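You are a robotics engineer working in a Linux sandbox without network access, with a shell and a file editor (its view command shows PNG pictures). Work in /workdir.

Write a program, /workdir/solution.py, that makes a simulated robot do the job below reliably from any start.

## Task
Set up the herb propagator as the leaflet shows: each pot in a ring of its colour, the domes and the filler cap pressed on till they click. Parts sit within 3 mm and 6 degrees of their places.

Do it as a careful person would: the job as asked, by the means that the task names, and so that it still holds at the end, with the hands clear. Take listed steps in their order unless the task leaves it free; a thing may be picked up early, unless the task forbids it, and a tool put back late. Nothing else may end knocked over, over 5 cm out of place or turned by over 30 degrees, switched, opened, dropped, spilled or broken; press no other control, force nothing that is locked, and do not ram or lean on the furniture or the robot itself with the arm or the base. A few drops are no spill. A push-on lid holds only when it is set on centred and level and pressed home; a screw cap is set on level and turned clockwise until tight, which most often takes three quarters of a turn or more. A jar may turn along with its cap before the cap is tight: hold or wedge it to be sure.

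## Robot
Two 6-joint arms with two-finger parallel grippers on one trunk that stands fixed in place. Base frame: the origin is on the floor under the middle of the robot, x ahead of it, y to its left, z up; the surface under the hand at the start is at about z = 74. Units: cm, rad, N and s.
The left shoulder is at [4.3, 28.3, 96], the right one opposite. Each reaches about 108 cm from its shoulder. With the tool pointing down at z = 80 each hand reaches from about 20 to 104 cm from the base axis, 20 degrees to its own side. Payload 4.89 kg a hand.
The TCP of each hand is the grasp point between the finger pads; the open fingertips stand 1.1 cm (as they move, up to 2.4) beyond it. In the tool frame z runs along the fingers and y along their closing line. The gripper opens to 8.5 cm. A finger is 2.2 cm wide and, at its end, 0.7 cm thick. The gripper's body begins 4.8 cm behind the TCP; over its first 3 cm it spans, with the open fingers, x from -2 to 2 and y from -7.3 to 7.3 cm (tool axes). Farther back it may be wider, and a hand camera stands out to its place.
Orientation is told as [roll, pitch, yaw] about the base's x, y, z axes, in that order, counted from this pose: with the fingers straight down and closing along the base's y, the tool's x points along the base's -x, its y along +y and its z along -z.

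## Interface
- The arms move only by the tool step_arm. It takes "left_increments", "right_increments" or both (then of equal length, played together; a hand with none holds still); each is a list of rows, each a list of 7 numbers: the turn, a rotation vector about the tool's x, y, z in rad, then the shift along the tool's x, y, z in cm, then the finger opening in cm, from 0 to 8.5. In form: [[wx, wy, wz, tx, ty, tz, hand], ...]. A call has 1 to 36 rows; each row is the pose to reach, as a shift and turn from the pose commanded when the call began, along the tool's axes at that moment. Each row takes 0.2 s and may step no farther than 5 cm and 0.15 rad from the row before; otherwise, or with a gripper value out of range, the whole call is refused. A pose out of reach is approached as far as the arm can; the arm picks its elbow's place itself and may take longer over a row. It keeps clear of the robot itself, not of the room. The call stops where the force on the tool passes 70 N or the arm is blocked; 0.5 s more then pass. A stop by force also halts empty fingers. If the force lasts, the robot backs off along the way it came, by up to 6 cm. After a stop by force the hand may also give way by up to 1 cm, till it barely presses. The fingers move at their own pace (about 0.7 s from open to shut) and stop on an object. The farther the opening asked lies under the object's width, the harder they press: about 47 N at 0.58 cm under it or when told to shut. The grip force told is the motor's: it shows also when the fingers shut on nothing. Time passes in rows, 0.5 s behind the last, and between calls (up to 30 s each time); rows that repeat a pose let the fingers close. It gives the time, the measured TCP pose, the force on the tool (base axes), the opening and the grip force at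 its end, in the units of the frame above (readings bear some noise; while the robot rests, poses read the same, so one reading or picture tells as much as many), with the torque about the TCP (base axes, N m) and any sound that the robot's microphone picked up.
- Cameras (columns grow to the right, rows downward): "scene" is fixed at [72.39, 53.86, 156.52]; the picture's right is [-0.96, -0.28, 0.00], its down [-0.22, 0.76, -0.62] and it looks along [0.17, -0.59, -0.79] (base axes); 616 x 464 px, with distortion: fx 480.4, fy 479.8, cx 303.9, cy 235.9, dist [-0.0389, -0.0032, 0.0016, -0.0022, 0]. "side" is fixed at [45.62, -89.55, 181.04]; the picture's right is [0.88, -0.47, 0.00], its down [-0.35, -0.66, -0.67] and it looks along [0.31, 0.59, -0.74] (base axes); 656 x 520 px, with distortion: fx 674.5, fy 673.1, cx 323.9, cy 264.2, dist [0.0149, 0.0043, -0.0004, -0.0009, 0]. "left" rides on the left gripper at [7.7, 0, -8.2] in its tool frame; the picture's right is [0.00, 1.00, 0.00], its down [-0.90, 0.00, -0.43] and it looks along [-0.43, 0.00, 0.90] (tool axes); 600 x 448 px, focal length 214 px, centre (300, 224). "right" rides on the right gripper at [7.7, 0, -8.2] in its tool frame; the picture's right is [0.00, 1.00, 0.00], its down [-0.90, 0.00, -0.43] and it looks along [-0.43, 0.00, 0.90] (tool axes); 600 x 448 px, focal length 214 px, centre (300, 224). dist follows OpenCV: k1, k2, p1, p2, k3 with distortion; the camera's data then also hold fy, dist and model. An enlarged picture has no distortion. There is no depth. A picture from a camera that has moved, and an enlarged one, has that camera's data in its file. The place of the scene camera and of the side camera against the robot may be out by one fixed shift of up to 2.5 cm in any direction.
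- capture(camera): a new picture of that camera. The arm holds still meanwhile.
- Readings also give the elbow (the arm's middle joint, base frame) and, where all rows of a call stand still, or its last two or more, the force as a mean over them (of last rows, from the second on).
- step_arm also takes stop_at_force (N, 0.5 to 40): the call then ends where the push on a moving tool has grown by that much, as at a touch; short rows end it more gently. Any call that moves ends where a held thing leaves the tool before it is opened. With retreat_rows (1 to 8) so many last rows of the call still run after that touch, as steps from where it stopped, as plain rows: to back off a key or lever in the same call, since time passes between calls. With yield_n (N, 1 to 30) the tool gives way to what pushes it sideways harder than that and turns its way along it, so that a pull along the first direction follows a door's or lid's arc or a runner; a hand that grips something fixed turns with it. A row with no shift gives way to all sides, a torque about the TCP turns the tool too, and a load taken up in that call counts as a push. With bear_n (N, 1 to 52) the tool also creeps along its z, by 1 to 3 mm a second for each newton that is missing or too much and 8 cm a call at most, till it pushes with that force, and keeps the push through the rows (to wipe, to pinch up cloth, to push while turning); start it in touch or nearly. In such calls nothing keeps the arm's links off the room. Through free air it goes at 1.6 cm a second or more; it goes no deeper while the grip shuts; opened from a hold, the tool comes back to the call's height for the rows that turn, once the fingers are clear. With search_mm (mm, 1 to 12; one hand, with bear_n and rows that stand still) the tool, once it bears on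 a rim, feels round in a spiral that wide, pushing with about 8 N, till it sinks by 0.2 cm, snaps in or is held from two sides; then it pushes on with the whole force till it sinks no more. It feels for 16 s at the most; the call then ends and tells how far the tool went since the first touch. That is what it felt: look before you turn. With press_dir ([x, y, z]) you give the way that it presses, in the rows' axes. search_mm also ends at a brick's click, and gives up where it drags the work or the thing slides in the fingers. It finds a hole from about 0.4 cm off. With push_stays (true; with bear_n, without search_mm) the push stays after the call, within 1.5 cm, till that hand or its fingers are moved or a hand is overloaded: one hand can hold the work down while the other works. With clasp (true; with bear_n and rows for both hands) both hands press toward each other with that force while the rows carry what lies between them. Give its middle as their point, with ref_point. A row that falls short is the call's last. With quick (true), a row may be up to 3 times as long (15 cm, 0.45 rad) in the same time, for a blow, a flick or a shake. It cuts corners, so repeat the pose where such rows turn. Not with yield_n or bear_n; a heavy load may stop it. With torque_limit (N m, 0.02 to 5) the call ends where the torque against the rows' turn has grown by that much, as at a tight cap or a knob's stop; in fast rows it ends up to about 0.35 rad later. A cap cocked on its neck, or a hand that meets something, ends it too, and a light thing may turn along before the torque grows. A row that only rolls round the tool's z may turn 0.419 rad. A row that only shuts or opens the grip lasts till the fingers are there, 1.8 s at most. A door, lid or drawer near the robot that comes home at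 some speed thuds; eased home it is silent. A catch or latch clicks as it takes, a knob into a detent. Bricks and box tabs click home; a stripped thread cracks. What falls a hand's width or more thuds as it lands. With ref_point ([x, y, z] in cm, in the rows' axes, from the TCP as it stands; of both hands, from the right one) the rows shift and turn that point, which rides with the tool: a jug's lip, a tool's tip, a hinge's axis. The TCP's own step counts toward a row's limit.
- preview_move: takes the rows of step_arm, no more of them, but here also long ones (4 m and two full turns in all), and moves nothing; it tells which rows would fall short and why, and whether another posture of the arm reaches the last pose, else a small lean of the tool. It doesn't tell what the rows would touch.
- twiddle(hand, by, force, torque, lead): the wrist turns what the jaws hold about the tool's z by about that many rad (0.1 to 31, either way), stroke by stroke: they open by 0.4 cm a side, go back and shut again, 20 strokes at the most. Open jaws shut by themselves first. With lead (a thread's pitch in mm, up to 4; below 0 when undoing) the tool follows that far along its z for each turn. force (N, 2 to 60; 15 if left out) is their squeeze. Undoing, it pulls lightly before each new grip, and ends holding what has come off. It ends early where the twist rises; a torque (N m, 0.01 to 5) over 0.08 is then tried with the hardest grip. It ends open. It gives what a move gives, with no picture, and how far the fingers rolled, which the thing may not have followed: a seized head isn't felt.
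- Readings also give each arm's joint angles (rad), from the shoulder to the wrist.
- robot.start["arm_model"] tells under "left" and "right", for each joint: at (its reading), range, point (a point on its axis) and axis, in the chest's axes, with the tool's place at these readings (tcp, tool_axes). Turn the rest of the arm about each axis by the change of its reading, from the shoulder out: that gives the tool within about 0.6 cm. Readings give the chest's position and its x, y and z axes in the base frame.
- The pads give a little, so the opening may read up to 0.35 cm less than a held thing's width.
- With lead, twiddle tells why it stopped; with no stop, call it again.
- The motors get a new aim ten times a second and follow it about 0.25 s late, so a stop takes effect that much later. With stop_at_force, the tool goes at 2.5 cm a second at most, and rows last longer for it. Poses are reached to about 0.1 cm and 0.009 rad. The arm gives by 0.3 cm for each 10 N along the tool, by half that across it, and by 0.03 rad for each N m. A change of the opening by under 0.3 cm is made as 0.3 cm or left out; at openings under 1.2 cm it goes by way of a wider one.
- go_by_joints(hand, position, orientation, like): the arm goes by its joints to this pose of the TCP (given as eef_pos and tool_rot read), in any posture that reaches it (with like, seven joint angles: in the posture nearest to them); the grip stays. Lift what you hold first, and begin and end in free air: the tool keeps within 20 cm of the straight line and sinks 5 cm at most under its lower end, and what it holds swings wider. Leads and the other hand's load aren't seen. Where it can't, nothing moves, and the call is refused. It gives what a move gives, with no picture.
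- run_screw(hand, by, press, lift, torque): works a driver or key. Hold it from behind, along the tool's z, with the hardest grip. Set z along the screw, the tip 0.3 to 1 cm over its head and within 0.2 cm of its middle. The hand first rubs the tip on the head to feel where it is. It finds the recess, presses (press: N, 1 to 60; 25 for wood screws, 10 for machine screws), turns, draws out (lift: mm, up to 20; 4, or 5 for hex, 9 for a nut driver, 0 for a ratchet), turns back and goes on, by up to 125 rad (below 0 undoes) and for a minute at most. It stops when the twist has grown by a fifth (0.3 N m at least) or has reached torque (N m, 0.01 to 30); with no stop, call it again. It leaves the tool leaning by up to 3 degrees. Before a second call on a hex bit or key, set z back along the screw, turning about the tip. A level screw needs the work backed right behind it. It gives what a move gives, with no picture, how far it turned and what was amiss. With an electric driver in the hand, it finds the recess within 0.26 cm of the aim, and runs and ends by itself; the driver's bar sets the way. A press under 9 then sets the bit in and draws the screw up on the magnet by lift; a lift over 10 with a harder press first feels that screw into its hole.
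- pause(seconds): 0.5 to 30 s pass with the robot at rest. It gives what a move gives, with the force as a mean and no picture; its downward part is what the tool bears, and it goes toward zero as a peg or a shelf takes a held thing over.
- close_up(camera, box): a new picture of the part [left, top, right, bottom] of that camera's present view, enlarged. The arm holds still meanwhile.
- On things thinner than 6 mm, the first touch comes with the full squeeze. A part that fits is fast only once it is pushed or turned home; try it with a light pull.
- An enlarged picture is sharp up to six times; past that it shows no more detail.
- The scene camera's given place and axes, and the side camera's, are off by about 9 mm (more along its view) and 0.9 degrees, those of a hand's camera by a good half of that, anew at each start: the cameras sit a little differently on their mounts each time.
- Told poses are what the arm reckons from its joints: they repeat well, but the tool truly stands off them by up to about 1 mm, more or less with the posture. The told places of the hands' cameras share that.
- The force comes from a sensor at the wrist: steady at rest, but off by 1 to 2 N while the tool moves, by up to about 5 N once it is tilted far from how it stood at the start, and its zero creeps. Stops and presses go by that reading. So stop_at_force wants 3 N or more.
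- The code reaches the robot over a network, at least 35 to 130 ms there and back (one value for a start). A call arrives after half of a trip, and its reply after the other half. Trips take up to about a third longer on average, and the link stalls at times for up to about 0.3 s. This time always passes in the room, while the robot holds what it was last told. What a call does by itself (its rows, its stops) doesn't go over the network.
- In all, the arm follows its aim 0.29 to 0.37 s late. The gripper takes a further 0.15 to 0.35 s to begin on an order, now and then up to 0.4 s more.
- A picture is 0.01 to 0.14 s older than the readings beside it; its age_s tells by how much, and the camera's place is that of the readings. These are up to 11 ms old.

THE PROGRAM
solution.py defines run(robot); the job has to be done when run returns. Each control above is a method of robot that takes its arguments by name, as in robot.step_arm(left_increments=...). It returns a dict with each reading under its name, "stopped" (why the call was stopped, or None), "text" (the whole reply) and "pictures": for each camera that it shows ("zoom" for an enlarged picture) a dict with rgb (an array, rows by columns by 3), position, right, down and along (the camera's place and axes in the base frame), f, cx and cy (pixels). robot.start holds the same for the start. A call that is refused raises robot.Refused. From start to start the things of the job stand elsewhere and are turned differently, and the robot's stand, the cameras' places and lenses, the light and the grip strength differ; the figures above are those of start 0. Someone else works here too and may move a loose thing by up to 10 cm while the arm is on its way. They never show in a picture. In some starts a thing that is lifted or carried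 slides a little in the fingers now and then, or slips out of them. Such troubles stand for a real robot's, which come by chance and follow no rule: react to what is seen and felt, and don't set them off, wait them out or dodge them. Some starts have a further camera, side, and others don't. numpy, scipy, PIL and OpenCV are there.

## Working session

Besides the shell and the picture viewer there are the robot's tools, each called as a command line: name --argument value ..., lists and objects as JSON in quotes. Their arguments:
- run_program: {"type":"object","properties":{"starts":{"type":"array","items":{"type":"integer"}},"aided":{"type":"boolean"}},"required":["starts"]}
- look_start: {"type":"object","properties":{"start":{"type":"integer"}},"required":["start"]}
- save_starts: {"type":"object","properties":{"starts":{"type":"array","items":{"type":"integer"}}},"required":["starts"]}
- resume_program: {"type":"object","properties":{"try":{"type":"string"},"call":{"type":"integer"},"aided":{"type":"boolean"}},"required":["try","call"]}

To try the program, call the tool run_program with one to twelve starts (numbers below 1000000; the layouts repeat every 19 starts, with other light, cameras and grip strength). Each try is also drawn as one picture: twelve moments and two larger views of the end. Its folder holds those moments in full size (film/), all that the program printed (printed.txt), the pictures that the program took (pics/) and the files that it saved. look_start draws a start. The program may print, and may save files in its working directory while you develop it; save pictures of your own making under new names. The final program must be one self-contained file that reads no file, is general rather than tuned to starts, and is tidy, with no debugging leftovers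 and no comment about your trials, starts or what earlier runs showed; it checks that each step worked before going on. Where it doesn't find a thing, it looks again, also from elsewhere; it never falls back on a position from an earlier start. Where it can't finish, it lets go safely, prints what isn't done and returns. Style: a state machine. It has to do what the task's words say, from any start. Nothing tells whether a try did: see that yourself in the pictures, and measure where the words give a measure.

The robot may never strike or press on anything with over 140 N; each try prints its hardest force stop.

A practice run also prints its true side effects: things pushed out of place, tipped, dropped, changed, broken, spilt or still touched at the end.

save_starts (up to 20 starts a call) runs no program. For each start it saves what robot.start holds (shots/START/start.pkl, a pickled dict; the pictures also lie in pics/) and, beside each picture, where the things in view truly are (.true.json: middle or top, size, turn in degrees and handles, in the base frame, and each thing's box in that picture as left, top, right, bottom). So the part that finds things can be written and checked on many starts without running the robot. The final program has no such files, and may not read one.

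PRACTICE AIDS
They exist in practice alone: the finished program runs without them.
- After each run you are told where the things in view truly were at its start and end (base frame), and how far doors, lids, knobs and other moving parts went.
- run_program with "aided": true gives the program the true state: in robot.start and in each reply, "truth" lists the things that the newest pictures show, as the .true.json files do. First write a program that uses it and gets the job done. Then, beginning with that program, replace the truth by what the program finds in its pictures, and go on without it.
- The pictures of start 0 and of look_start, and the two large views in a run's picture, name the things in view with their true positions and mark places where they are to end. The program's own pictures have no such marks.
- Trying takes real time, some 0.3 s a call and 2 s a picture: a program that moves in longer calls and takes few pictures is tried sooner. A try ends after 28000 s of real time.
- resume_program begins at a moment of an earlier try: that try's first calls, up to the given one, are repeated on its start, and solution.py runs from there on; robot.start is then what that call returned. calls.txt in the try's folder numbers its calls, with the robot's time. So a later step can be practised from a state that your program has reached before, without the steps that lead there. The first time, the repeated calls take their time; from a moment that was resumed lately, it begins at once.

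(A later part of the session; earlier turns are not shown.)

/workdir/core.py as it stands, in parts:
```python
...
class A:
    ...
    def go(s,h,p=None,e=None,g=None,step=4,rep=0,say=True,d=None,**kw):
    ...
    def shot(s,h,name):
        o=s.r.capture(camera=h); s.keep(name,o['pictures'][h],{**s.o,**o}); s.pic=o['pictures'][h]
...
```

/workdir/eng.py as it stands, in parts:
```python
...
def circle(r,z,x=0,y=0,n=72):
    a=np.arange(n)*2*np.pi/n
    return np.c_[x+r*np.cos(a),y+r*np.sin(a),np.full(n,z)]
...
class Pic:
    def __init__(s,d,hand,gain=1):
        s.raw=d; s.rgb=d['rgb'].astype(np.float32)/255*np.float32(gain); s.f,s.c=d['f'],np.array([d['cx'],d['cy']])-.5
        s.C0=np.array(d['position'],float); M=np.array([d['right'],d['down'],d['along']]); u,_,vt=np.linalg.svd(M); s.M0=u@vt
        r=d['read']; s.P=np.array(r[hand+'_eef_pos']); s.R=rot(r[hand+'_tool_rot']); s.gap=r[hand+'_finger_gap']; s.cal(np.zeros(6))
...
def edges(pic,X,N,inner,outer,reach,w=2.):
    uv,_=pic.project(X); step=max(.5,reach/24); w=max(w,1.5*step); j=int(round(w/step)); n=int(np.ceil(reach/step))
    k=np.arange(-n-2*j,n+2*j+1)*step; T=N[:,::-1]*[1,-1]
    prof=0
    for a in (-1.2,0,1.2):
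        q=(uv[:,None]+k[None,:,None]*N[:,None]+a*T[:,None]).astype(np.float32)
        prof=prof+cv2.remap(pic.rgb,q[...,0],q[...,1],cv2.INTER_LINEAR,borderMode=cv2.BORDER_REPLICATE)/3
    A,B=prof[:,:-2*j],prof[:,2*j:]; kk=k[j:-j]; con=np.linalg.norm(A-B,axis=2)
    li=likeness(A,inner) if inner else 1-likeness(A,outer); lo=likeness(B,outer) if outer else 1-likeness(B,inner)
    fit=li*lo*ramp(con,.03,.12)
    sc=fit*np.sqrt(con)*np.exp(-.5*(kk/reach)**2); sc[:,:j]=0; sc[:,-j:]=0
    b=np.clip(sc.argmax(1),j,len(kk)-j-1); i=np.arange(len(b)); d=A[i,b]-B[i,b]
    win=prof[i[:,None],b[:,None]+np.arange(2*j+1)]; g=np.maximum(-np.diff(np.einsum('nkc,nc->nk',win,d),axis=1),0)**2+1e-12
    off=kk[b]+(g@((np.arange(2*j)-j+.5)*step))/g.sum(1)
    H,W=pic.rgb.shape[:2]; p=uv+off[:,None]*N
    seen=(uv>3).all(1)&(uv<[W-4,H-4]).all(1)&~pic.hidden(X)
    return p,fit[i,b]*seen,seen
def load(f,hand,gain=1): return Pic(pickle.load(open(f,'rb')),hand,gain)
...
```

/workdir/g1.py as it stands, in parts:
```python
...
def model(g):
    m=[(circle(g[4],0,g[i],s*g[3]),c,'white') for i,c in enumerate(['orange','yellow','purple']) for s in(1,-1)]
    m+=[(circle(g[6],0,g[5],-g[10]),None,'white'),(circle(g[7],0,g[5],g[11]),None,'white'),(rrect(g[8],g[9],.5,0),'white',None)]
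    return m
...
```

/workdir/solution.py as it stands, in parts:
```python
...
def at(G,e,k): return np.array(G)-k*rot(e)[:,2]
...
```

View /workdir/v/a.png

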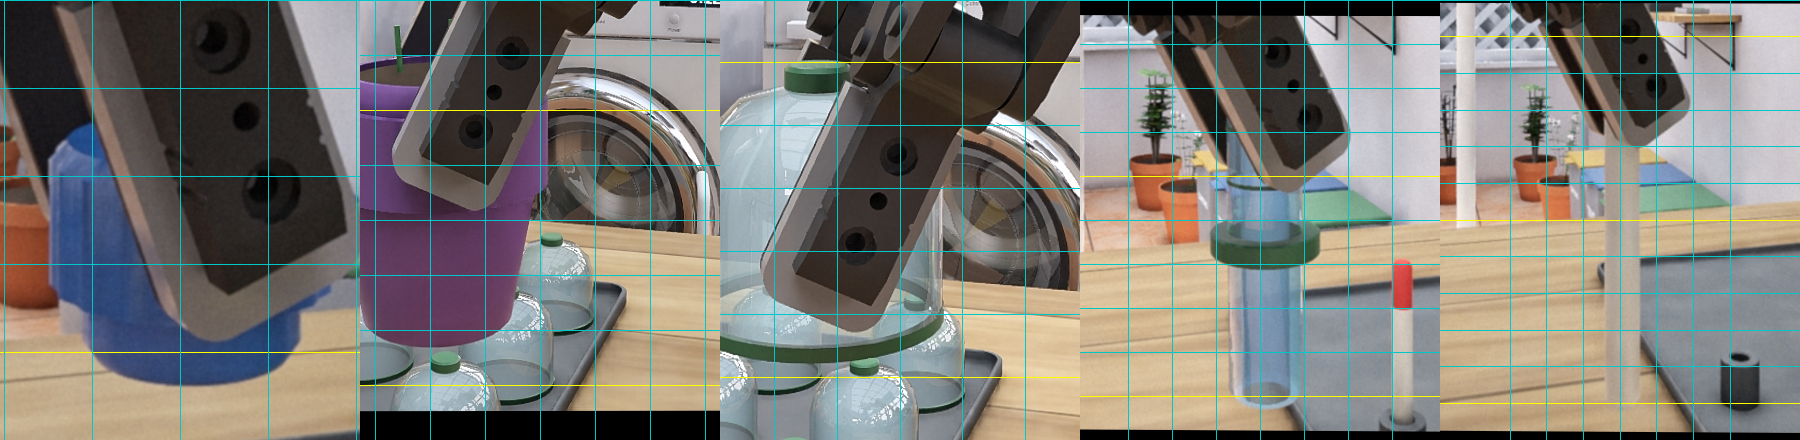

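View /workdir/v/b.png

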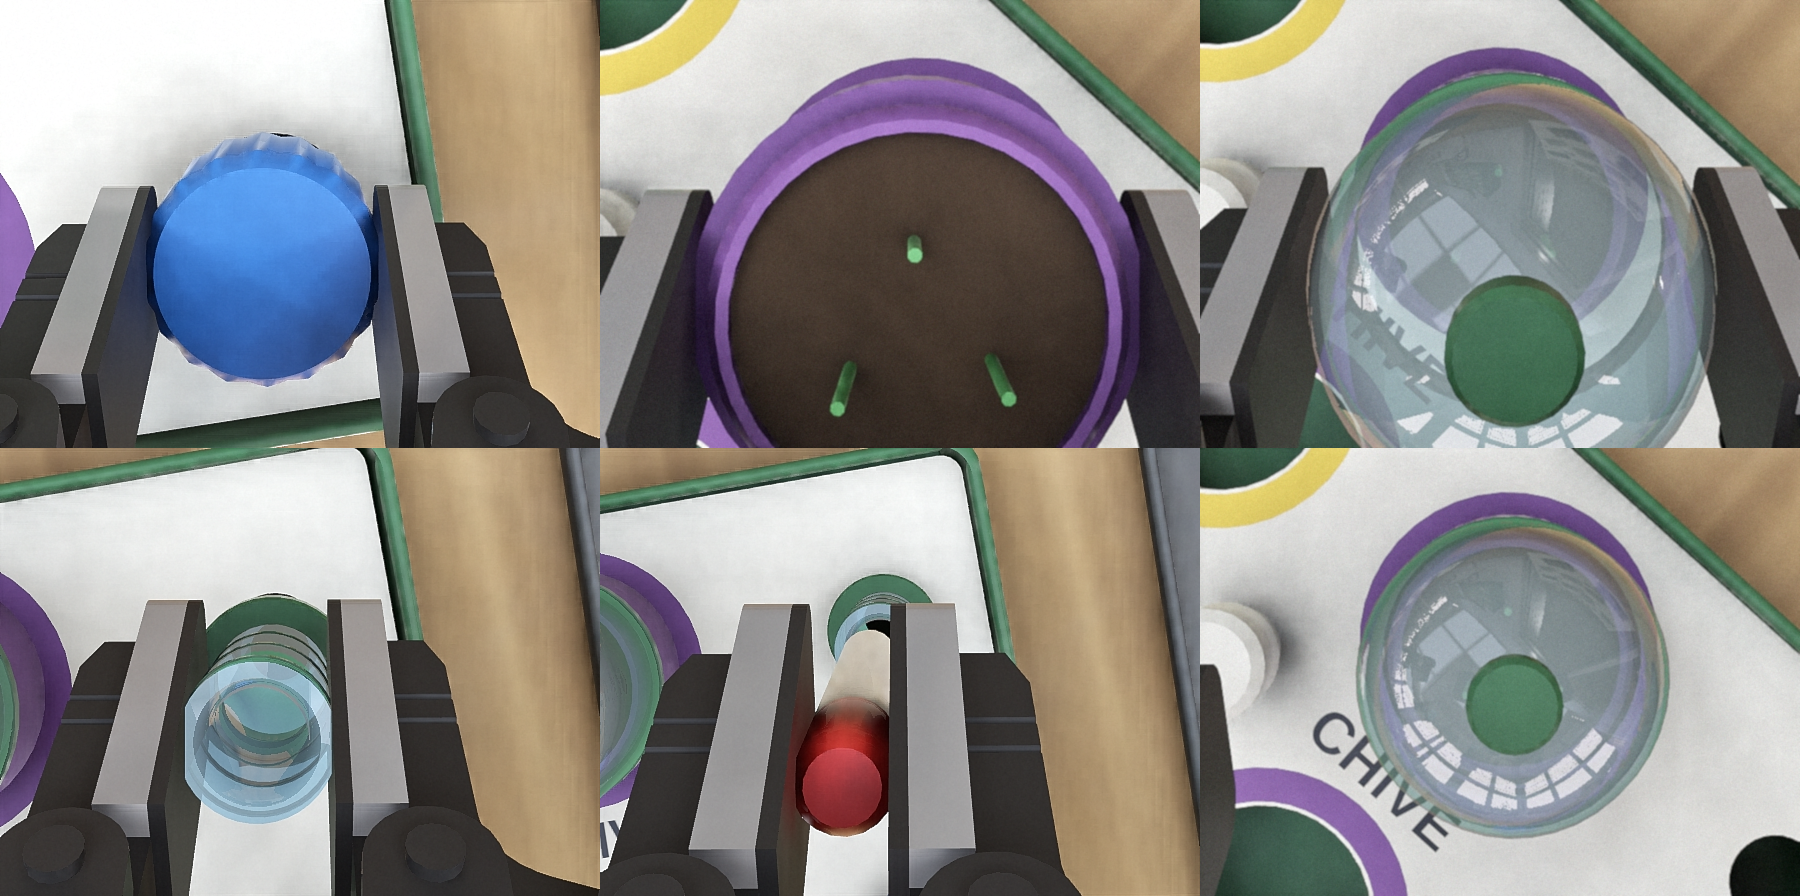

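```bash
cd /workdir
mkdir -p src; cat > src/a_vision.py <<'E'
"""Set up the herb propagator in the leaflet's order.

Deck into the trough, filler cap, six pots, six domes, gauge tube, float. The hand cameras
are calibrated on the deck's rings, and every part is found by fitting its outlines to
pictures: where it stands, how it sits in the fingers, and where it has ended up.
Units are cm, rad and N.
"""
from dataclasses import dataclass, field

import cv2
import numpy as np
from scipy import ndimage
from scipy.spatial.transform import Rotation

UP = np.array([0.0, 0.0, 1.0])
TOOL_DOWN = np.diag([-1.0, 1.0, -1.0])
TABLE_ABOUT = 74.0
TRAY_HEIGHT = 0.4


# ---------------------------------------------------------------- geometry

def unit(vector):
    return vector / np.linalg.norm(vector, axis=-1, keepdims=True)


def wrap(angle):
    return (angle + np.pi) % (2 * np.pi) - np.pi


def ramp(value, zero, one):
    return np.clip((value - zero) / (one - zero), 0, 1)


def turn(vector):
    return Rotation.from_rotvec(vector).as_matrix()


def turn_vector(matrix):
    return Rotation.from_matrix(matrix).as_rotvec()


def tool_axes(roll_pitch_yaw):
    return Rotation.from_euler("xyz", roll_pitch_yaw).as_matrix() @ TOOL_DOWN


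def tool_angles(axes):
    return Rotation.from_matrix(axes @ TOOL_DOWN).as_euler("xyz")


def axes_along(axis):
    """Axes with the given z and a level y."""
    level = np.cross(UP, axis)
    level = unit(level) if np.linalg.norm(level) > 1e-6 else np.array([0.0, 1.0, 0.0])
    return np.column_stack([np.cross(level, axis), level, axis])


@dataclass
class Pose:
    at: np.ndarray
    axes: np.ndarray = field(default_factory=lambda: np.eye(3))

    def __matmul__(self, other):
        return Pose(self.point(other.at), self.axes @ other.axes)

    def point(self, local):
        return np.asarray(local, float) @ self.axes.T + self.at

    def local(self, point):
        return (point - self.at) @ self.axes

    def inverse(self):
        return Pose(-self.at @ self.axes, self.axes.T)

    def shifted(self, shift):
        return Pose(self.at + shift, self.axes)

    @property
    def axis(self):
        return self.axes[:, 2]

    @property
    def lean(self):
        return np.arccos(np.clip(self.axes[2, 2], -1, 1))

    @property
    def yaw(self):
        return np.arctan2(self.axes[1, 0], self.axes[0, 0])


def place(x, y, z, yaw=0.0):
    return Pose(np.array([x, y, z], float), turn(yaw * UP))


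@dataclass
class Solid:
    """A box, or a cylinder along its z, about the middle of its pose."""
    pose: Pose
    half: np.ndarray
    is_round: bool = False

    def placed(self, pose):
        return Solid(pose @ self.pose, self.half, self.is_round)

    def distance(self, points):
        p = self.pose.local(points)
        if self.is_round:
            over = np.stack([np.hypot(p[..., 0], p[..., 1]), np.abs(p[..., 2])], -1) - self.half[1:]
        else:
            over = np.abs(p) - self.half
        return np.linalg.norm(np.maximum(over, 0), axis=-1) + np.minimum(over.max(-1), 0)

    def crossed(self, eye, points, margin=0.0, beyond=False):
        """Which sight lines pass through the solid before (or also beyond) their points."""
        start, way, half = self.pose.local(eye), (points - eye) @ self.pose.axes + 1e-9, self.half + margin
        low, high = (-half - start) / way, (half - start) / way
        near, far = np.minimum(low, high).max(1), np.maximum(low, high).min(1)
        if self.is_round:
            square = (way[:, :2] ** 2).sum(1)
            middle = -(way[:, :2] @ start[:2]) / square
            spread = np.sqrt(np.maximum(middle ** 2 - (start[:2] @ start[:2] - half[0] ** 2) / square, 0))
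            near, far = np.maximum(near, middle - spread), np.minimum(far, middle + spread)
        return (near < far) & (far > 0) & (beyond | (near < 1))

    def surface(self, spacing):
        """Points on the edges and faces."""
        counts = np.ceil(2 * self.half / spacing).astype(int) + 1
        if self.is_round:
            heights = np.linspace(-self.half[2], self.half[2], counts[2])
            points = lathe(*[(self.half[0], z) for z in heights], count=max(6, 3 * counts[0]))
        else:
            grid = np.stack(np.meshgrid(*[np.linspace(-1, 1, n) for n in counts]), -1).reshape(-1, 3)
            points = grid[np.abs(grid).max(1) == 1] * self.half
        return self.pose.point(points)


def cylinder(radius, low, high, x=0.0, y=0.0):
    return Solid(place(x, y, (low + high) / 2), np.array([radius, radius, (high - low) / 2]), True)


def block(length, width, low, high, x=0.0, y=0.0):
    return Solid(place(x, y, (low + high) / 2), np.array([length, width, high - low]) / 2)


def lathe(*profile, x=0.0, y=0.0, count=72):
    angle = np.arange(count) * 2 * np.pi / count
    return np.vstack([np.column_stack([x + r * np.cos(angle), y + r * np.sin(angle), np.full(count, z)])
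                      for r, z in profile])


def rounded_plate(length, width, radius, *heights):
    corner = lathe(*[(radius, z) for z in heights], count=26)
    return corner + np.sign(corner) * [length / 2 - radius, width / 2 - radius, 0]


# ---------------------------------------------------------------- the hand

CAMERA_SLANT = np.arcsin(0.43)
CAMERA_MOUNT = Pose(np.array([7.683, 0.0, -8.155]),
                    turn([0, -CAMERA_SLANT, 0]) @ np.array([[0.0, -1, 0], [1, 0, 0], [0, 0, 1]]))
PAD_HALF_WIDTH = 1.1


def fingertip(gap):
    """How far the fingertips stand beyond the TCP; they swing on a four-bar link."""
    return np.sqrt(5.75 ** 2 - (gap / 2 - 0.57) ** 2) - 3.3


def finger_solids(gap):
    """The fingers, their links and the palm in the tool frame."""
    half, tip = gap / 2, fingertip(gap)
    elbow = (5.9 + 0.15 * half, -6.5 - 0.6 * half)
    links = [((half + 0.38, tip), (half + 0.38, tip - 3.8), 0.36, PAD_HALF_WIDTH),
             ((half + 0.7, tip - 0.9), (half + 0.95, tip - 3.8), 0.4, 0.8),
             ((half + 0.1, tip - 4.45), (half + 3.1, tip - 5.15), 0.65, 1.35),
             ((1.2, -8.2), (half + 0.8, tip - 3.95), 0.65, 1.95),
             ((half + 2.3, tip - 4.9), elbow, 0.6, 1.3),
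             ((3.0, -8.35), elbow, 0.7, 1.3)]
    solids = [block(3.2, 4.8, -8.0, -4.8), block(6.6, 7.6, -14.0, -6.8)]
    for start, end, thick, wide in links:
        for side in (1, -1):
            a, b = np.array([0, side * start[0], start[1]]), np.array([0, side * end[0], end[1]])
            along = unit(b - a)
            axes = np.column_stack([[1, 0, 0], along, np.cross([1, 0, 0], along)])
            solids.append(Solid(Pose((a + b) / 2, axes), np.array([wide, np.linalg.norm(b - a) / 2, thick])))
    return solids


# ---------------------------------------------------------------- the parts

NEAR, FAR = -1, 1


@dataclass
class Outline:
    """The convex outline of some points, with the colours on its two sides.

    It counts only where it lies clear of the solids in apart; a flat one shows from above
    only, and with side set, only on its half near to or far from the camera.
    """
    points: np.ndarray
    inside: str
    outside: str = None
    apart: tuple = ()
    flat: bool = False
    side: int = 0
    count: int = 48


@dataclass
class Model:
    """A kind of part, with its z along its axis.

    spot is the colour, height and radius of what gives it away from afar; band is the
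    stretch of the axis that the pads may hold, width the part's width there and squeeze
    how much narrower the fingers are told to go.
    """
    name: str
    outlines: list
    solids: list
    spot: tuple = None
    band: tuple = None
    width: float = 0.0
    squeeze: float = 1.0
    grip_x: float = 0.0
    clicks: bool = False


RINGS = [(colour, x, y) for colour, x in (("orange", -10.4), ("yellow", -2.8), ("purple", 4.8)) for y in (3.6, -3.6)]
FILL, LEVEL = (11.8, -3.6), (11.8, 3.6)
DECK_THICKNESS = 0.4
DECK_IN_TROUGH = place(0, 0, 3.8)


def trough_model():
    outline = Outline(rounded_plate(29.2, 15.2, 0.8, 0.0, 4.1), "green", count=200)
    walls = [block(29.2, 0.7, 0, 4.2, y=y) for y in (7.25, -7.25)] + [block(0.3, 15.2, 0, 4.2, x=x) for x in (14.45, -14.45)]
    return Model("trough", [outline], walls + [block(29.2, 15.2, 0, 0.4)])


def deck_model():
    knob = cylinder(1.0, 0, 2.5, x=1.0)
    outlines = [Outline(lathe((2.9, 0), x=x, y=y), colour, "pale", (knob,), True) for colour, x, y in RINGS]
    outlines += [Outline(lathe((radius, 0), x=x, y=y), "darker", "pale", (), True, NEAR, 24)
                 for radius, (x, y) in ((1.3, FILL), (0.9, LEVEL))]
    outlines.append(Outline(rounded_plate(28.4, 14.4, 0.5, 0.0), "lighter", None, (), True, FAR, 120))
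    return Model("deck", outlines, [block(28.4, 14.4, -DECK_THICKNESS, 0), knob], band=(0.45, 2.4), width=2.0, grip_x=1.0)


def pot_model(colour):
    body, collar, neck = cylinder(1.9, 0, 3.0), cylinder(2.4, 3.0, 4.8), cylinder(2.1, 4.8, 5.4)
    outlines = [Outline(lathe((1.55, 0.0), (1.95, 3.0)), colour, apart=(collar,)),
                Outline(lathe((2.4, 3.0), (2.4, 4.8)), colour, apart=(body, neck)),
                Outline(lathe((2.15, 5.0), (2.0, 5.4)), colour, apart=(collar,)),
                Outline(lathe((1.85, 5.4)), "soil", colour, (), True, NEAR),
                Outline(lathe((1.85, 5.25)), "soil", colour, (), True, FAR)]
    return Model(colour + " pot", outlines, [body, collar, neck, cylinder(1.5, 5.4, 6.6)],
                 (colour, 4.0, 2.2), (3.25, 4.8), 4.8, 0.3)


def dome_model():
    wall, top, knob = cylinder(2.4, 0.3, 3.0), cylinder(1.8, 3.0, 4.2), cylinder(0.62, 4.2, 4.8)
    outlines = [Outline(lathe((0.62, 4.35), (0.62, 4.75), (0.57, 4.8)), "green"),
                Outline(lathe((2.45, 0.0), (2.45, 0.25)), "green", apart=(wall, top), count=72)]
    return Model("dome", outlines, [cylinder(2.45, 0, 3.0), top, knob], ("green", 4.6, 0.62), (0.45, 2.6), 4.85, 0.4, clicks=True)


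def cap_model():
    plug, head = cylinder(1.17, 0, 0.8), cylinder(1.6, 0.8, 2.4)
    outlines = [Outline(lathe((1.55, 0.8), (1.55, 2.1), (1.35, 2.4)), "blue", apart=(plug,), count=72),
                Outline(lathe((1.17, 0.0), (1.17, 0.8)), "blue", apart=(head,))]
    return Model("filler cap", outlines, [plug, head], ("blue", 1.7, 1.5), (1.05, 2.35), 3.2, clicks=True)


def tube_model():
    lower, flange, upper = cylinder(0.83, 0, 3.2), cylinder(1.25, 3.2, 3.65), cylinder(0.83, 3.65, 7.6)
    outlines = [Outline(lathe((1.25, 3.2), (1.25, 3.65)), "green", apart=(upper,)),
                Outline(lathe((0.825, 3.65), (0.825, 7.6)), "glass", apart=(flange,)),
                Outline(lathe((0.825, 0.0), (0.825, 3.2)), "glass", apart=(flange, upper))]
    return Model("gauge tube", outlines, [lower, flange, upper], ("green", 3.45, 1.1), (5.2, 7.5), 1.65)


def float_model():
    shaft, tip = cylinder(0.5, 0, 7.9), cylinder(0.5, 7.9, 9.9)
    outlines = [Outline(lathe((0.5, 7.9), (0.5, 9.75), (0.4, 9.9)), "red"),
                Outline(lathe((0.5, 0.0), (0.5, 7.9)), "grey", apart=(tip,), count=72)]
    return Model("float", outlines, [shaft, tip], ("red", 9.0, 0.5), (8.1, 9.75), 1.0)


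TROUGH, DECK, DOME, CAP, TUBE, FLOAT = trough_model(), deck_model(), dome_model(), cap_model(), tube_model(), float_model()
POTS = {colour: pot_model(colour) for colour in ("orange", "yellow", "purple")}


# ---------------------------------------------------------------- pictures

HUES = {"orange": (21, 14, 0.42), "yellow": (53, 11, 0.42), "purple": (272, 28, 0.25), "blue": (214, 16, 0.5),
        "green": (145, 27, 0.24), "red": (357, 13, 0.48), "glass": (205, 28, 0.12)}


def to_hsv(rgb):
    return cv2.cvtColor(np.ascontiguousarray(rgb, np.float32), cv2.COLOR_RGB2HSV)


def likeness(hsv, colour):
    """How well white-balanced pixels match a named colour, from 0 to 1."""
    hue, saturation, value = np.moveaxis(hsv, -1, 0)
    if colour == "pale":
        return ramp(saturation, 0.3, 0.15) * ramp(value, 0.35, 0.5)
    if colour == "grey":
        return ramp(saturation, 0.3, 0.15) * ramp(value, 0.25, 0.4)
    if colour == "soil":
        return ramp(value, 0.5, 0.38) * ramp(saturation, 0.68, 0.55)
    middle, spread, least = HUES[colour]
    off = np.abs((hue - middle + 180) % 360 - 180)
    return ramp(off, spread + 4, spread - 3) * ramp(saturation, least - 0.07, least + 0.07) * ramp(value, 0.07, 0.14)


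def edge_likeness(inner, outer, outline):
    """How well pairs of pixels match the two sides of an outline."""
    a, b = to_hsv(inner), to_hsv(outer)
    if outline.inside == "darker":
        return ramp(a[..., 2] / (b[..., 2] + 1e-3), 0.9, 0.75) * likeness(b, outline.outside)
    if outline.inside == "lighter":
        return ramp(b[..., 2] / (a[..., 2] + 1e-3), 0.9, 0.75) * likeness(a, "pale")
    if outline.inside in ("grey", "glass"):
        return likeness(a, outline.inside)
    beside = likeness(b, outline.outside) if outline.outside else 1 - likeness(b, outline.inside)
    return likeness(a, outline.inside) * beside


@dataclass
class Camera:
    """What has been learnt about a hand camera."""
    mount: Pose = field(default_factory=lambda: CAMERA_MOUNT)
    gain: np.ndarray = field(default_factory=lambda: np.ones(3, np.float32))
    calibrated: bool = False


class Picture:
    def __init__(self, shot, camera, gap):
        self.camera = camera
        self.pixels = shot["rgb"].astype(np.float32) / 255
        self.focal = shot["f"]
        self.centre = np.array([shot["cx"], shot["cy"]]) - 0.5
        self.size = np.array(self.pixels.shape[1::-1])
        told = Rotation.from_matrix(np.column_stack([shot["right"], shot["down"], shot["along"]])).as_matrix()
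        self.tool = Pose(np.array(shot["position"], float), told) @ CAMERA_MOUNT.inverse()
        self.fingers = [solid.placed(self.tool) for solid in finger_solids(gap)]

    @property
    def eye(self):
        return self.tool @ self.camera.mount

    def project(self, points):
        p = self.eye.local(points)
        depth = np.maximum(p[:, 2], 0.1)
        return self.centre + self.focal * p[:, :2] / depth[:, None], depth

    def sample(self, uv):
        uv = uv.astype(np.float32)
        return cv2.remap(self.pixels, uv[..., 0], uv[..., 1], cv2.INTER_LINEAR, borderMode=cv2.BORDER_REPLICATE) * self.camera.gain

    def shows(self, points, screens=()):
        uv, depth = self.project(points)
        seen = (depth > 1) & (uv > 3).all(1) & (uv < self.size - 4).all(1)
        eye = self.eye.at
        for solid in [*self.fingers, *screens]:
            seen[seen] = ~solid.crossed(eye, points[seen], 0.08)
        return seen


# ---------------------------------------------------------------- fitting outlines

@dataclass
class Edges:
    """Outline points (in the part's frame) with the edges that a picture shows for them."""
    picture: Picture
    points: np.ndarray
    normals: np.ndarray
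    found: np.ndarray
    weights: np.ndarray
    outline: np.ndarray


def trace(picture, outline, pose):
    """Evenly spaced points of an outline as the picture sees it, with their outward normals."""
    uv, depth = picture.project(pose.point(outline.points))
    hull = cv2.convexHull(uv.astype(np.float32), returnPoints=False)[:, 0]
    first, second = hull, np.roll(hull, -1)
    sides = uv[second] - uv[first]
    lengths = np.linalg.norm(sides, axis=1) + 1e-9
    ends = np.cumsum(lengths)
    along = (np.arange(outline.count) + 0.5) * ends[-1] / outline.count
    k = np.searchsorted(ends, along)
    share = 1 - (ends[k] - along) / lengths[k]
    share = share * depth[first[k]] / (share * depth[first[k]] + (1 - share) * depth[second[k]])
    points = outline.points[first[k]] * (1 - share[:, None]) + outline.points[second[k]] * share[:, None]
    normals = sides[k, ::-1] * [1, -1] / lengths[k, None]
    world, eye = pose.point(points), picture.eye.at
    keep = np.full(len(points), not outline.flat or (eye - world[0]) @ pose.axis > 0)
    for solid in outline.apart:
        keep &= ~solid.crossed(pose.local(eye), points, 0.03, beyond=True)
    if outline.side:
        rise = picture.project(world + 0.1 * pose.axis)[0] - picture.project(world)[0]
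        keep &= outline.side * (rise * normals).sum(1) > 0
    return points[keep], normals[keep]


def find_edges(picture, uv, normals, outline, reach):
    """The best matching edge within reach (pixels) along each normal, and how well it matches."""
    step = max(0.5, reach / 20)
    side = max(2, int(round(2.0 / step)))
    span = int(np.ceil(reach / step)) + side
    offsets = np.arange(-span, span + 1) * step
    line = uv[:, None] + offsets[None, :, None] * normals[:, None]
    across = (normals[:, ::-1] * [1, -1])[:, None]
    profile = sum(picture.sample(line + shift * across) for shift in (-1.2, 0, 1.2)) / 3
    inner, outer, middle = profile[:, :-2 * side], profile[:, 2 * side:], offsets[side:-side]
    contrast = np.linalg.norm(inner - outer, axis=2)
    match = edge_likeness(inner, outer, outline) * ramp(contrast, 0.03, 0.1)
    best = (match * np.sqrt(contrast) * np.exp(-0.5 * (middle / reach) ** 2)).argmax(1)
    rows = np.arange(len(uv))
    window = profile[rows[:, None], best[:, None] + np.arange(2 * side + 1)]
    fall = np.maximum(-np.diff(np.einsum("nkc,nc->nk", window, (inner - outer)[rows, best])), 0) ** 2 + 1e-12
    offset = middle[best] + fall @ ((np.arange(2 * side) - side + 0.5) * step) / fall.sum(1)
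    return uv + offset[:, None] * normals, match[rows, best]


def observe(picture, model, pose, reach, screens):
    traced = [trace(picture, outline, pose) for outline in model.outlines]
    points, normals = np.vstack([t[0] for t in traced]), np.vstack([t[1] for t in traced])
    index = np.repeat(np.arange(len(traced)), [len(t[0]) for t in traced])
    seen = picture.shows(pose.point(points), screens)
    points, normals, index = points[seen], normals[seen], index[seen]
    uv, depth = picture.project(pose.point(points))
    weights = np.zeros(len(points))
    for k in np.unique(index):
        own = index == k
        pixels = np.clip(reach * picture.focal / depth[own].mean(), 2, 90)
        uv[own], weights[own] = find_edges(picture, uv[own], normals[own], model.outlines[k], pixels)
    return Edges(picture, points, normals, uv, weights, index)


def misfit(edges, pose):
    """Edge errors in pixels, their gradients by the points' places, and the points."""
    picture, world = edges.picture, pose.point(edges.points)
    uv, depth = picture.project(world)
    gradient = np.column_stack([picture.focal * edges.normals, -(edges.normals * (uv - picture.centre)).sum(1)])
    return ((uv - edges.found) * edges.normals).sum(1), gradient / depth[:, None] @ picture.eye.axes.T, world


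@dataclass
class Fit:
    pose: Pose
    matched: np.ndarray
    seen: np.ndarray

    @property
    def score(self):
        return self.matched.sum() / (self.seen.sum() + 6)


def fit(model, guess, pictures, slack, reach=0.6, screens=(), frame=None, camera=None):
    """Move a part from its guessed pose till its outlines lie on the pictures' edges.

    slack is the guess's uncertainty along and about the axes of frame. With a camera given,
    its place on the hand is fitted too.
    """
    frame = np.eye(3) if frame is None else frame
    pivot = np.array([0, 0, sum(model.band) / 2 if model.band else 0])
    sigma = np.r_[slack, [1.0, 1.0, 1.0, 0.02, 0.02, 0.02] if camera else []]
    change, pose, mount = np.zeros(len(sigma)), guess, camera.mount if camera else None
    reaches = [reach] + [r for r in (1.0, 0.6, 0.35, 0.2, 0.12) if r < reach]
    for reach in reaches:
        views = [observe(picture, model, pose, reach, screens) for picture in pictures]
        for _ in range(4):
            normal, pull = np.diag(sigma ** -2.0), change / sigma ** 2
            for edges in views:
                error, gradient, world = misfit(edges, pose)
                columns = [gradient @ frame, np.cross(world - pose.point(pivot), gradient) @ frame]
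                if camera:
                    tool, eye = edges.picture.tool, edges.picture.eye
                    columns += [-gradient @ tool.axes, -np.cross(world - eye.at, gradient) @ tool.axes]
                jacobian = np.hstack(columns)
                scale = np.maximum(0.6, 0.25 * reach * np.linalg.norm(gradient, axis=1))
                weight = edges.weights / (1 + (error / scale) ** 2) / (3 * scale ** 2)
                normal += jacobian.T @ (jacobian * weight[:, None])
                pull += jacobian.T @ (error * weight)
            change -= np.linalg.solve(normal, pull)
            axes = turn(frame @ change[3:6]) @ guess.axes
            pose = Pose(guess.point(pivot) + frame @ change[:3] - axes @ pivot, axes)
            if camera:
                camera.mount = Pose(mount.at + change[6:9], turn(change[9:]) @ mount.axes)
    matched, seen = np.zeros((2, len(model.outlines)))
    for picture in pictures:
        edges = observe(picture, model, pose, 0.15, screens)
        error, gradient, _ = misfit(edges, pose)
        close = np.abs(error) < np.maximum(1.2, 0.07 * np.linalg.norm(gradient, axis=1))
        np.add.at(matched, edges.outline, close & (edges.weights > 0.3))
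        np.add.at(seen, edges.outline, 1)
    return Fit(pose, matched, seen)
E
cat > off.py <<'E'
exec(open('/workdir/src/a_vision.py').read())
import pickle,glob,time,json
np.set_printoptions(precision=3,suppress=True,linewidth=190)
def lp(f,cam,h):
    d=pickle.load(open(f,'rb')); return Picture(d,cam,d['read'][h+'_finger_gap'])
def draw(pic,items,screens=(),reach=.15,crop=None):
    im=np.clip(pic.pixels*pic.camera.gain*255,0,255).astype(np.uint8).copy()
    for m,pose in items:
        e=observe(pic,m,pose,reach,screens); uv=pic.project(pose.point(e.points))[0]
        for p,q,w in zip(uv,e.found,e.weights):
            cv2.circle(im,tuple(np.round(p*8).astype(int).tolist()),9,(0,255,255) if w>.3 else (255,0,0),-1,cv2.LINE_AA,3)
            if w>.3 and np.linalg.norm(p-q)>1.2: cv2.circle(im,tuple(np.round(q*8).astype(int).tolist()),8,(255,0,255),-1,cv2.LINE_AA,3)
    return im
def mont(ims,cols,out='/workdir/v/a.png'):
    ims=list(ims)+[np.zeros_like(ims[0])]*(-len(ims)%cols)
    cv2.imwrite(out,np.vstack([np.hstack(ims[i:i+cols]) for i in range(0,len(ims),cols)])[...,::-1])
E
cat > g4.py <<'E'
exec(open('off.py').read())
A,B='runs/004_start8/','runs/005_start8/'
L,R=Camera(),Camera()
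t=time.time(); f=fit(DECK,place(88.5,32.5,74.8),[lp(A+f'c{i}z0.pkl',L,'left') for i in (0,4,5)],[2,2,2,.002,.002,.1],1.5,camera=L); print(time.time()-t,f.score,f.pose.at,f.pose.yaw,L.mount.at-CAMERA_MOUNT.at)
f=fit(DECK,place(88.5,32.5,74.8),[lp(A+f'c{i}z0.pkl',L,'left') for i in range(6)],[2,2,2,.002,.002,.1],.5,camera=L); print(f.score,f.pose.at,f.pose.yaw,L.mount.at-CAMERA_MOUNT.at,f.matched/f.seen)
pr=[lp(A+f'r{i}z0.pkl',R,'right') for i in range(6)]+[lp(A+f's{i}.pkl',R,'right') for i in range(5)]
f=fit(DECK,place(85.1,-2,78.2,-np.pi/2),pr,[2,2,2,.05,.05,.1],1.5,camera=R); print(f.score,f.pose.at,f.pose.yaw,R.mount.at-CAMERA_MOUNT.at,f.matched/f.seen)
for p in pr: e=observe(p,DECK,f.pose,.15,()); er=misfit(e,f.pose)[0]; print([round(float(np.median(er[(e.outline==k)&(e.weights>.3)])),2) if ((e.outline==k)&(e.weights>.3)).any() else None for k in range(9)],end=' ')
pickle.dump((L.mount.at,L.mount.axes,R.mount.at,R.mount.axes),open('cal8.pkl','wb'))
ims=[]; print()
for n,h,m,foot in (('cap','left',CAP,(90,19.3,74.4)),('pot','right',POTS['purple'],(90.4,-26.9,74.4)),('dome','right',DOME,(82.8,-26.7,74.4)),('tube','left',TUBE,(83,19.3,74.4)),('float','left',FLOAT,(76,19.3,74.4))):
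    c=L if h=='left' else R; p=lp(B+n+'_prez.pkl',c,h)
    f=fit(m,place(*foot),[p],[1,1,1,.003,.003,.001]); print(n,'pre',f.score.round(2),f.pose.at-foot,f.matched,f.seen); ims.append(draw(p,[(m,f.pose)]))
    p2=lp(B+n+'_heldz.pkl',c,h); g=f.pose.shifted((93-p.tool.at[2]+5)*UP)
    f2=fit(m,g,[p2],[.4,.2,.4,.01,.15,.01],frame=p2.tool.axes); loc=p2.tool.inverse()@f2.pose; print('   held',f2.score.round(2),f2.pose.at-g.at,f2.pose.axis,loc.at,f2.matched,f2.seen); ims.append(draw(p2,[(m,f2.pose)]))
    p3=lp(B+n+'_hovz.pkl',c,h); f3=fit(m,p3.tool@loc,[p3],[.4,.2,.4,.01,.15,.01],frame=p3.tool.axes); print('   hov ',f3.score.round(2),f3.pose.at,f3.pose.axis,(p3.tool.inverse()@f3.pose).at,f3.matched,f3.seen)
mont([i[40:420,100:500] for i in ims],4)
E
python3 g4.py
```

```text
0.12826228141784668 0.9950083194675541 [88.478 32.439 74.856] -0.012569970805374038 [-0.248  0.513  0.34 ]
0.9974758098443416 [88.496 32.449 74.799] -0.007832154813732556 [-0.265  0.488  0.395] [1. 1. 1. 1. 1. 1. 1. 1. 1.]
0.908632453277959 [85.187 -2.032 78.217] -1.5675212019798177 [-0.572 -0.112  1.053] [0.847 0.842 0.832 0.874 0.915 0.915 1.    0.991 0.997]
[0.38, 0.31, 0.46, 0.38, 0.43, 0.45, 0.37, 0.38, -0.4] [0.33, 0.28, 0.26, 0.38, 0.35, 0.35, 0.15, 0.09, -0.54] [0.34, 0.28, 0.39, 0.42, 0.46, 0.43, 0.5, 0.61, -0.43] [0.34, 0.41, 0.35, 0.45, 0.35, 0.43, 0.79, 0.35, -0.11] [0.22, 0.31, 0.44, 0.51, 0.49, 0.5, 0.42, 0.32, -0.36] [0.35, 0.37, 0.35, 0.4, 0.42, 0.52, 0.29, 0.17, -0.38] [None, None, None, -0.26, -0.14, 0.46, 0.03, 0.06, -0.39] [None, None, None, None, None, None, None, None, None] [None, None, 0.12, -0.1, 0.69, 0.74, 0.39, 0.45, -0.06] [2.08, None, None, None, 0.35, 0.39, 0.29, 0.29, -0.13] [None, 0.26, 0.27, 0.34, 0.43, 0.39, 0.48, 0.35, -0.25] 
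cap pre 0.92 [0.031 0.033 0.328] [72.  0.] [72.  0.]
   held 0.79 [-0.128  0.017 -0.315] [0.073 0.01  0.997] [-0.56  -0.055  3.35 ] [56.  0.] [65.  0.]
   hov  0.69 [ 81.317 -14.702  79.056] [ 0.132 -0.024  0.991] [-0.589 -0.048  3.249] [49.  0.] [65.  0.]
pot pre 0.89 [ 0.048 -0.019  0.058] [ 0. 48.  0. 12. 31.] [ 0. 48.  0. 12. 36.]
   held 0.76 [-0.279 -0.121  0.153] [0.053 0.025 0.998] [-1.983  0.021  4.904] [ 0. 18.  0.  7. 41.] [ 0. 33.  0.  7. 41.]
   hov  0.72 [89.024 -7.651 79.194] [-0.042 -0.038  0.998] [-1.384  0.024  5.052] [ 0. 13.  0. 14. 21.] [ 0. 26.  0. 14. 21.]
dome pre 0.7 [ 0.094 -0.023  0.352] [48.  0.] [48. 15.]
   held 0.72 [ 0.005 -0.011 -0.326] [0.008 0.006 1.   ] [-0.89   0.039  2.9  ] [44.  6.] [48. 15.]
   hov  0.85 [88.736 -7.855 82.083] [0.004 0.012 1.   ] [-0.848  0.034  2.804] [44. 13.] [48. 13.]
tube pre 0.9 [-0.065  0.078 -0.023] [32. 20.  0.] [32. 20.  0.]
   held 0.83 [ 0.073 -0.014  0.056] [-0.02  -0.003  1.   ] [-3.093 -0.046  7.049] [12. 17.  0.] [12. 17.  0.]
   hov  0.83 [ 88.611 -14.844  78.804] [-0.016  0.011  1.   ] [-3.102 -0.055  6.996] [12. 17.  0.] [12. 17.  0.]
float pre 0.88 [-0.12   0.039 -0.679] [48. 31.] [48. 36.]
   held 0.75 [-0.089  0.059 -0.454] [-0.014 -0.002  1.   ] [-4.981 -0.152  9.818] [23. 30.] [31. 34.]
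   hov  0.76 [ 88.465 -14.557  82.045] [-0.023 -0.003  1.   ] [-5.201 -0.19  10.124] [23. 33.] [31. 37.]
```

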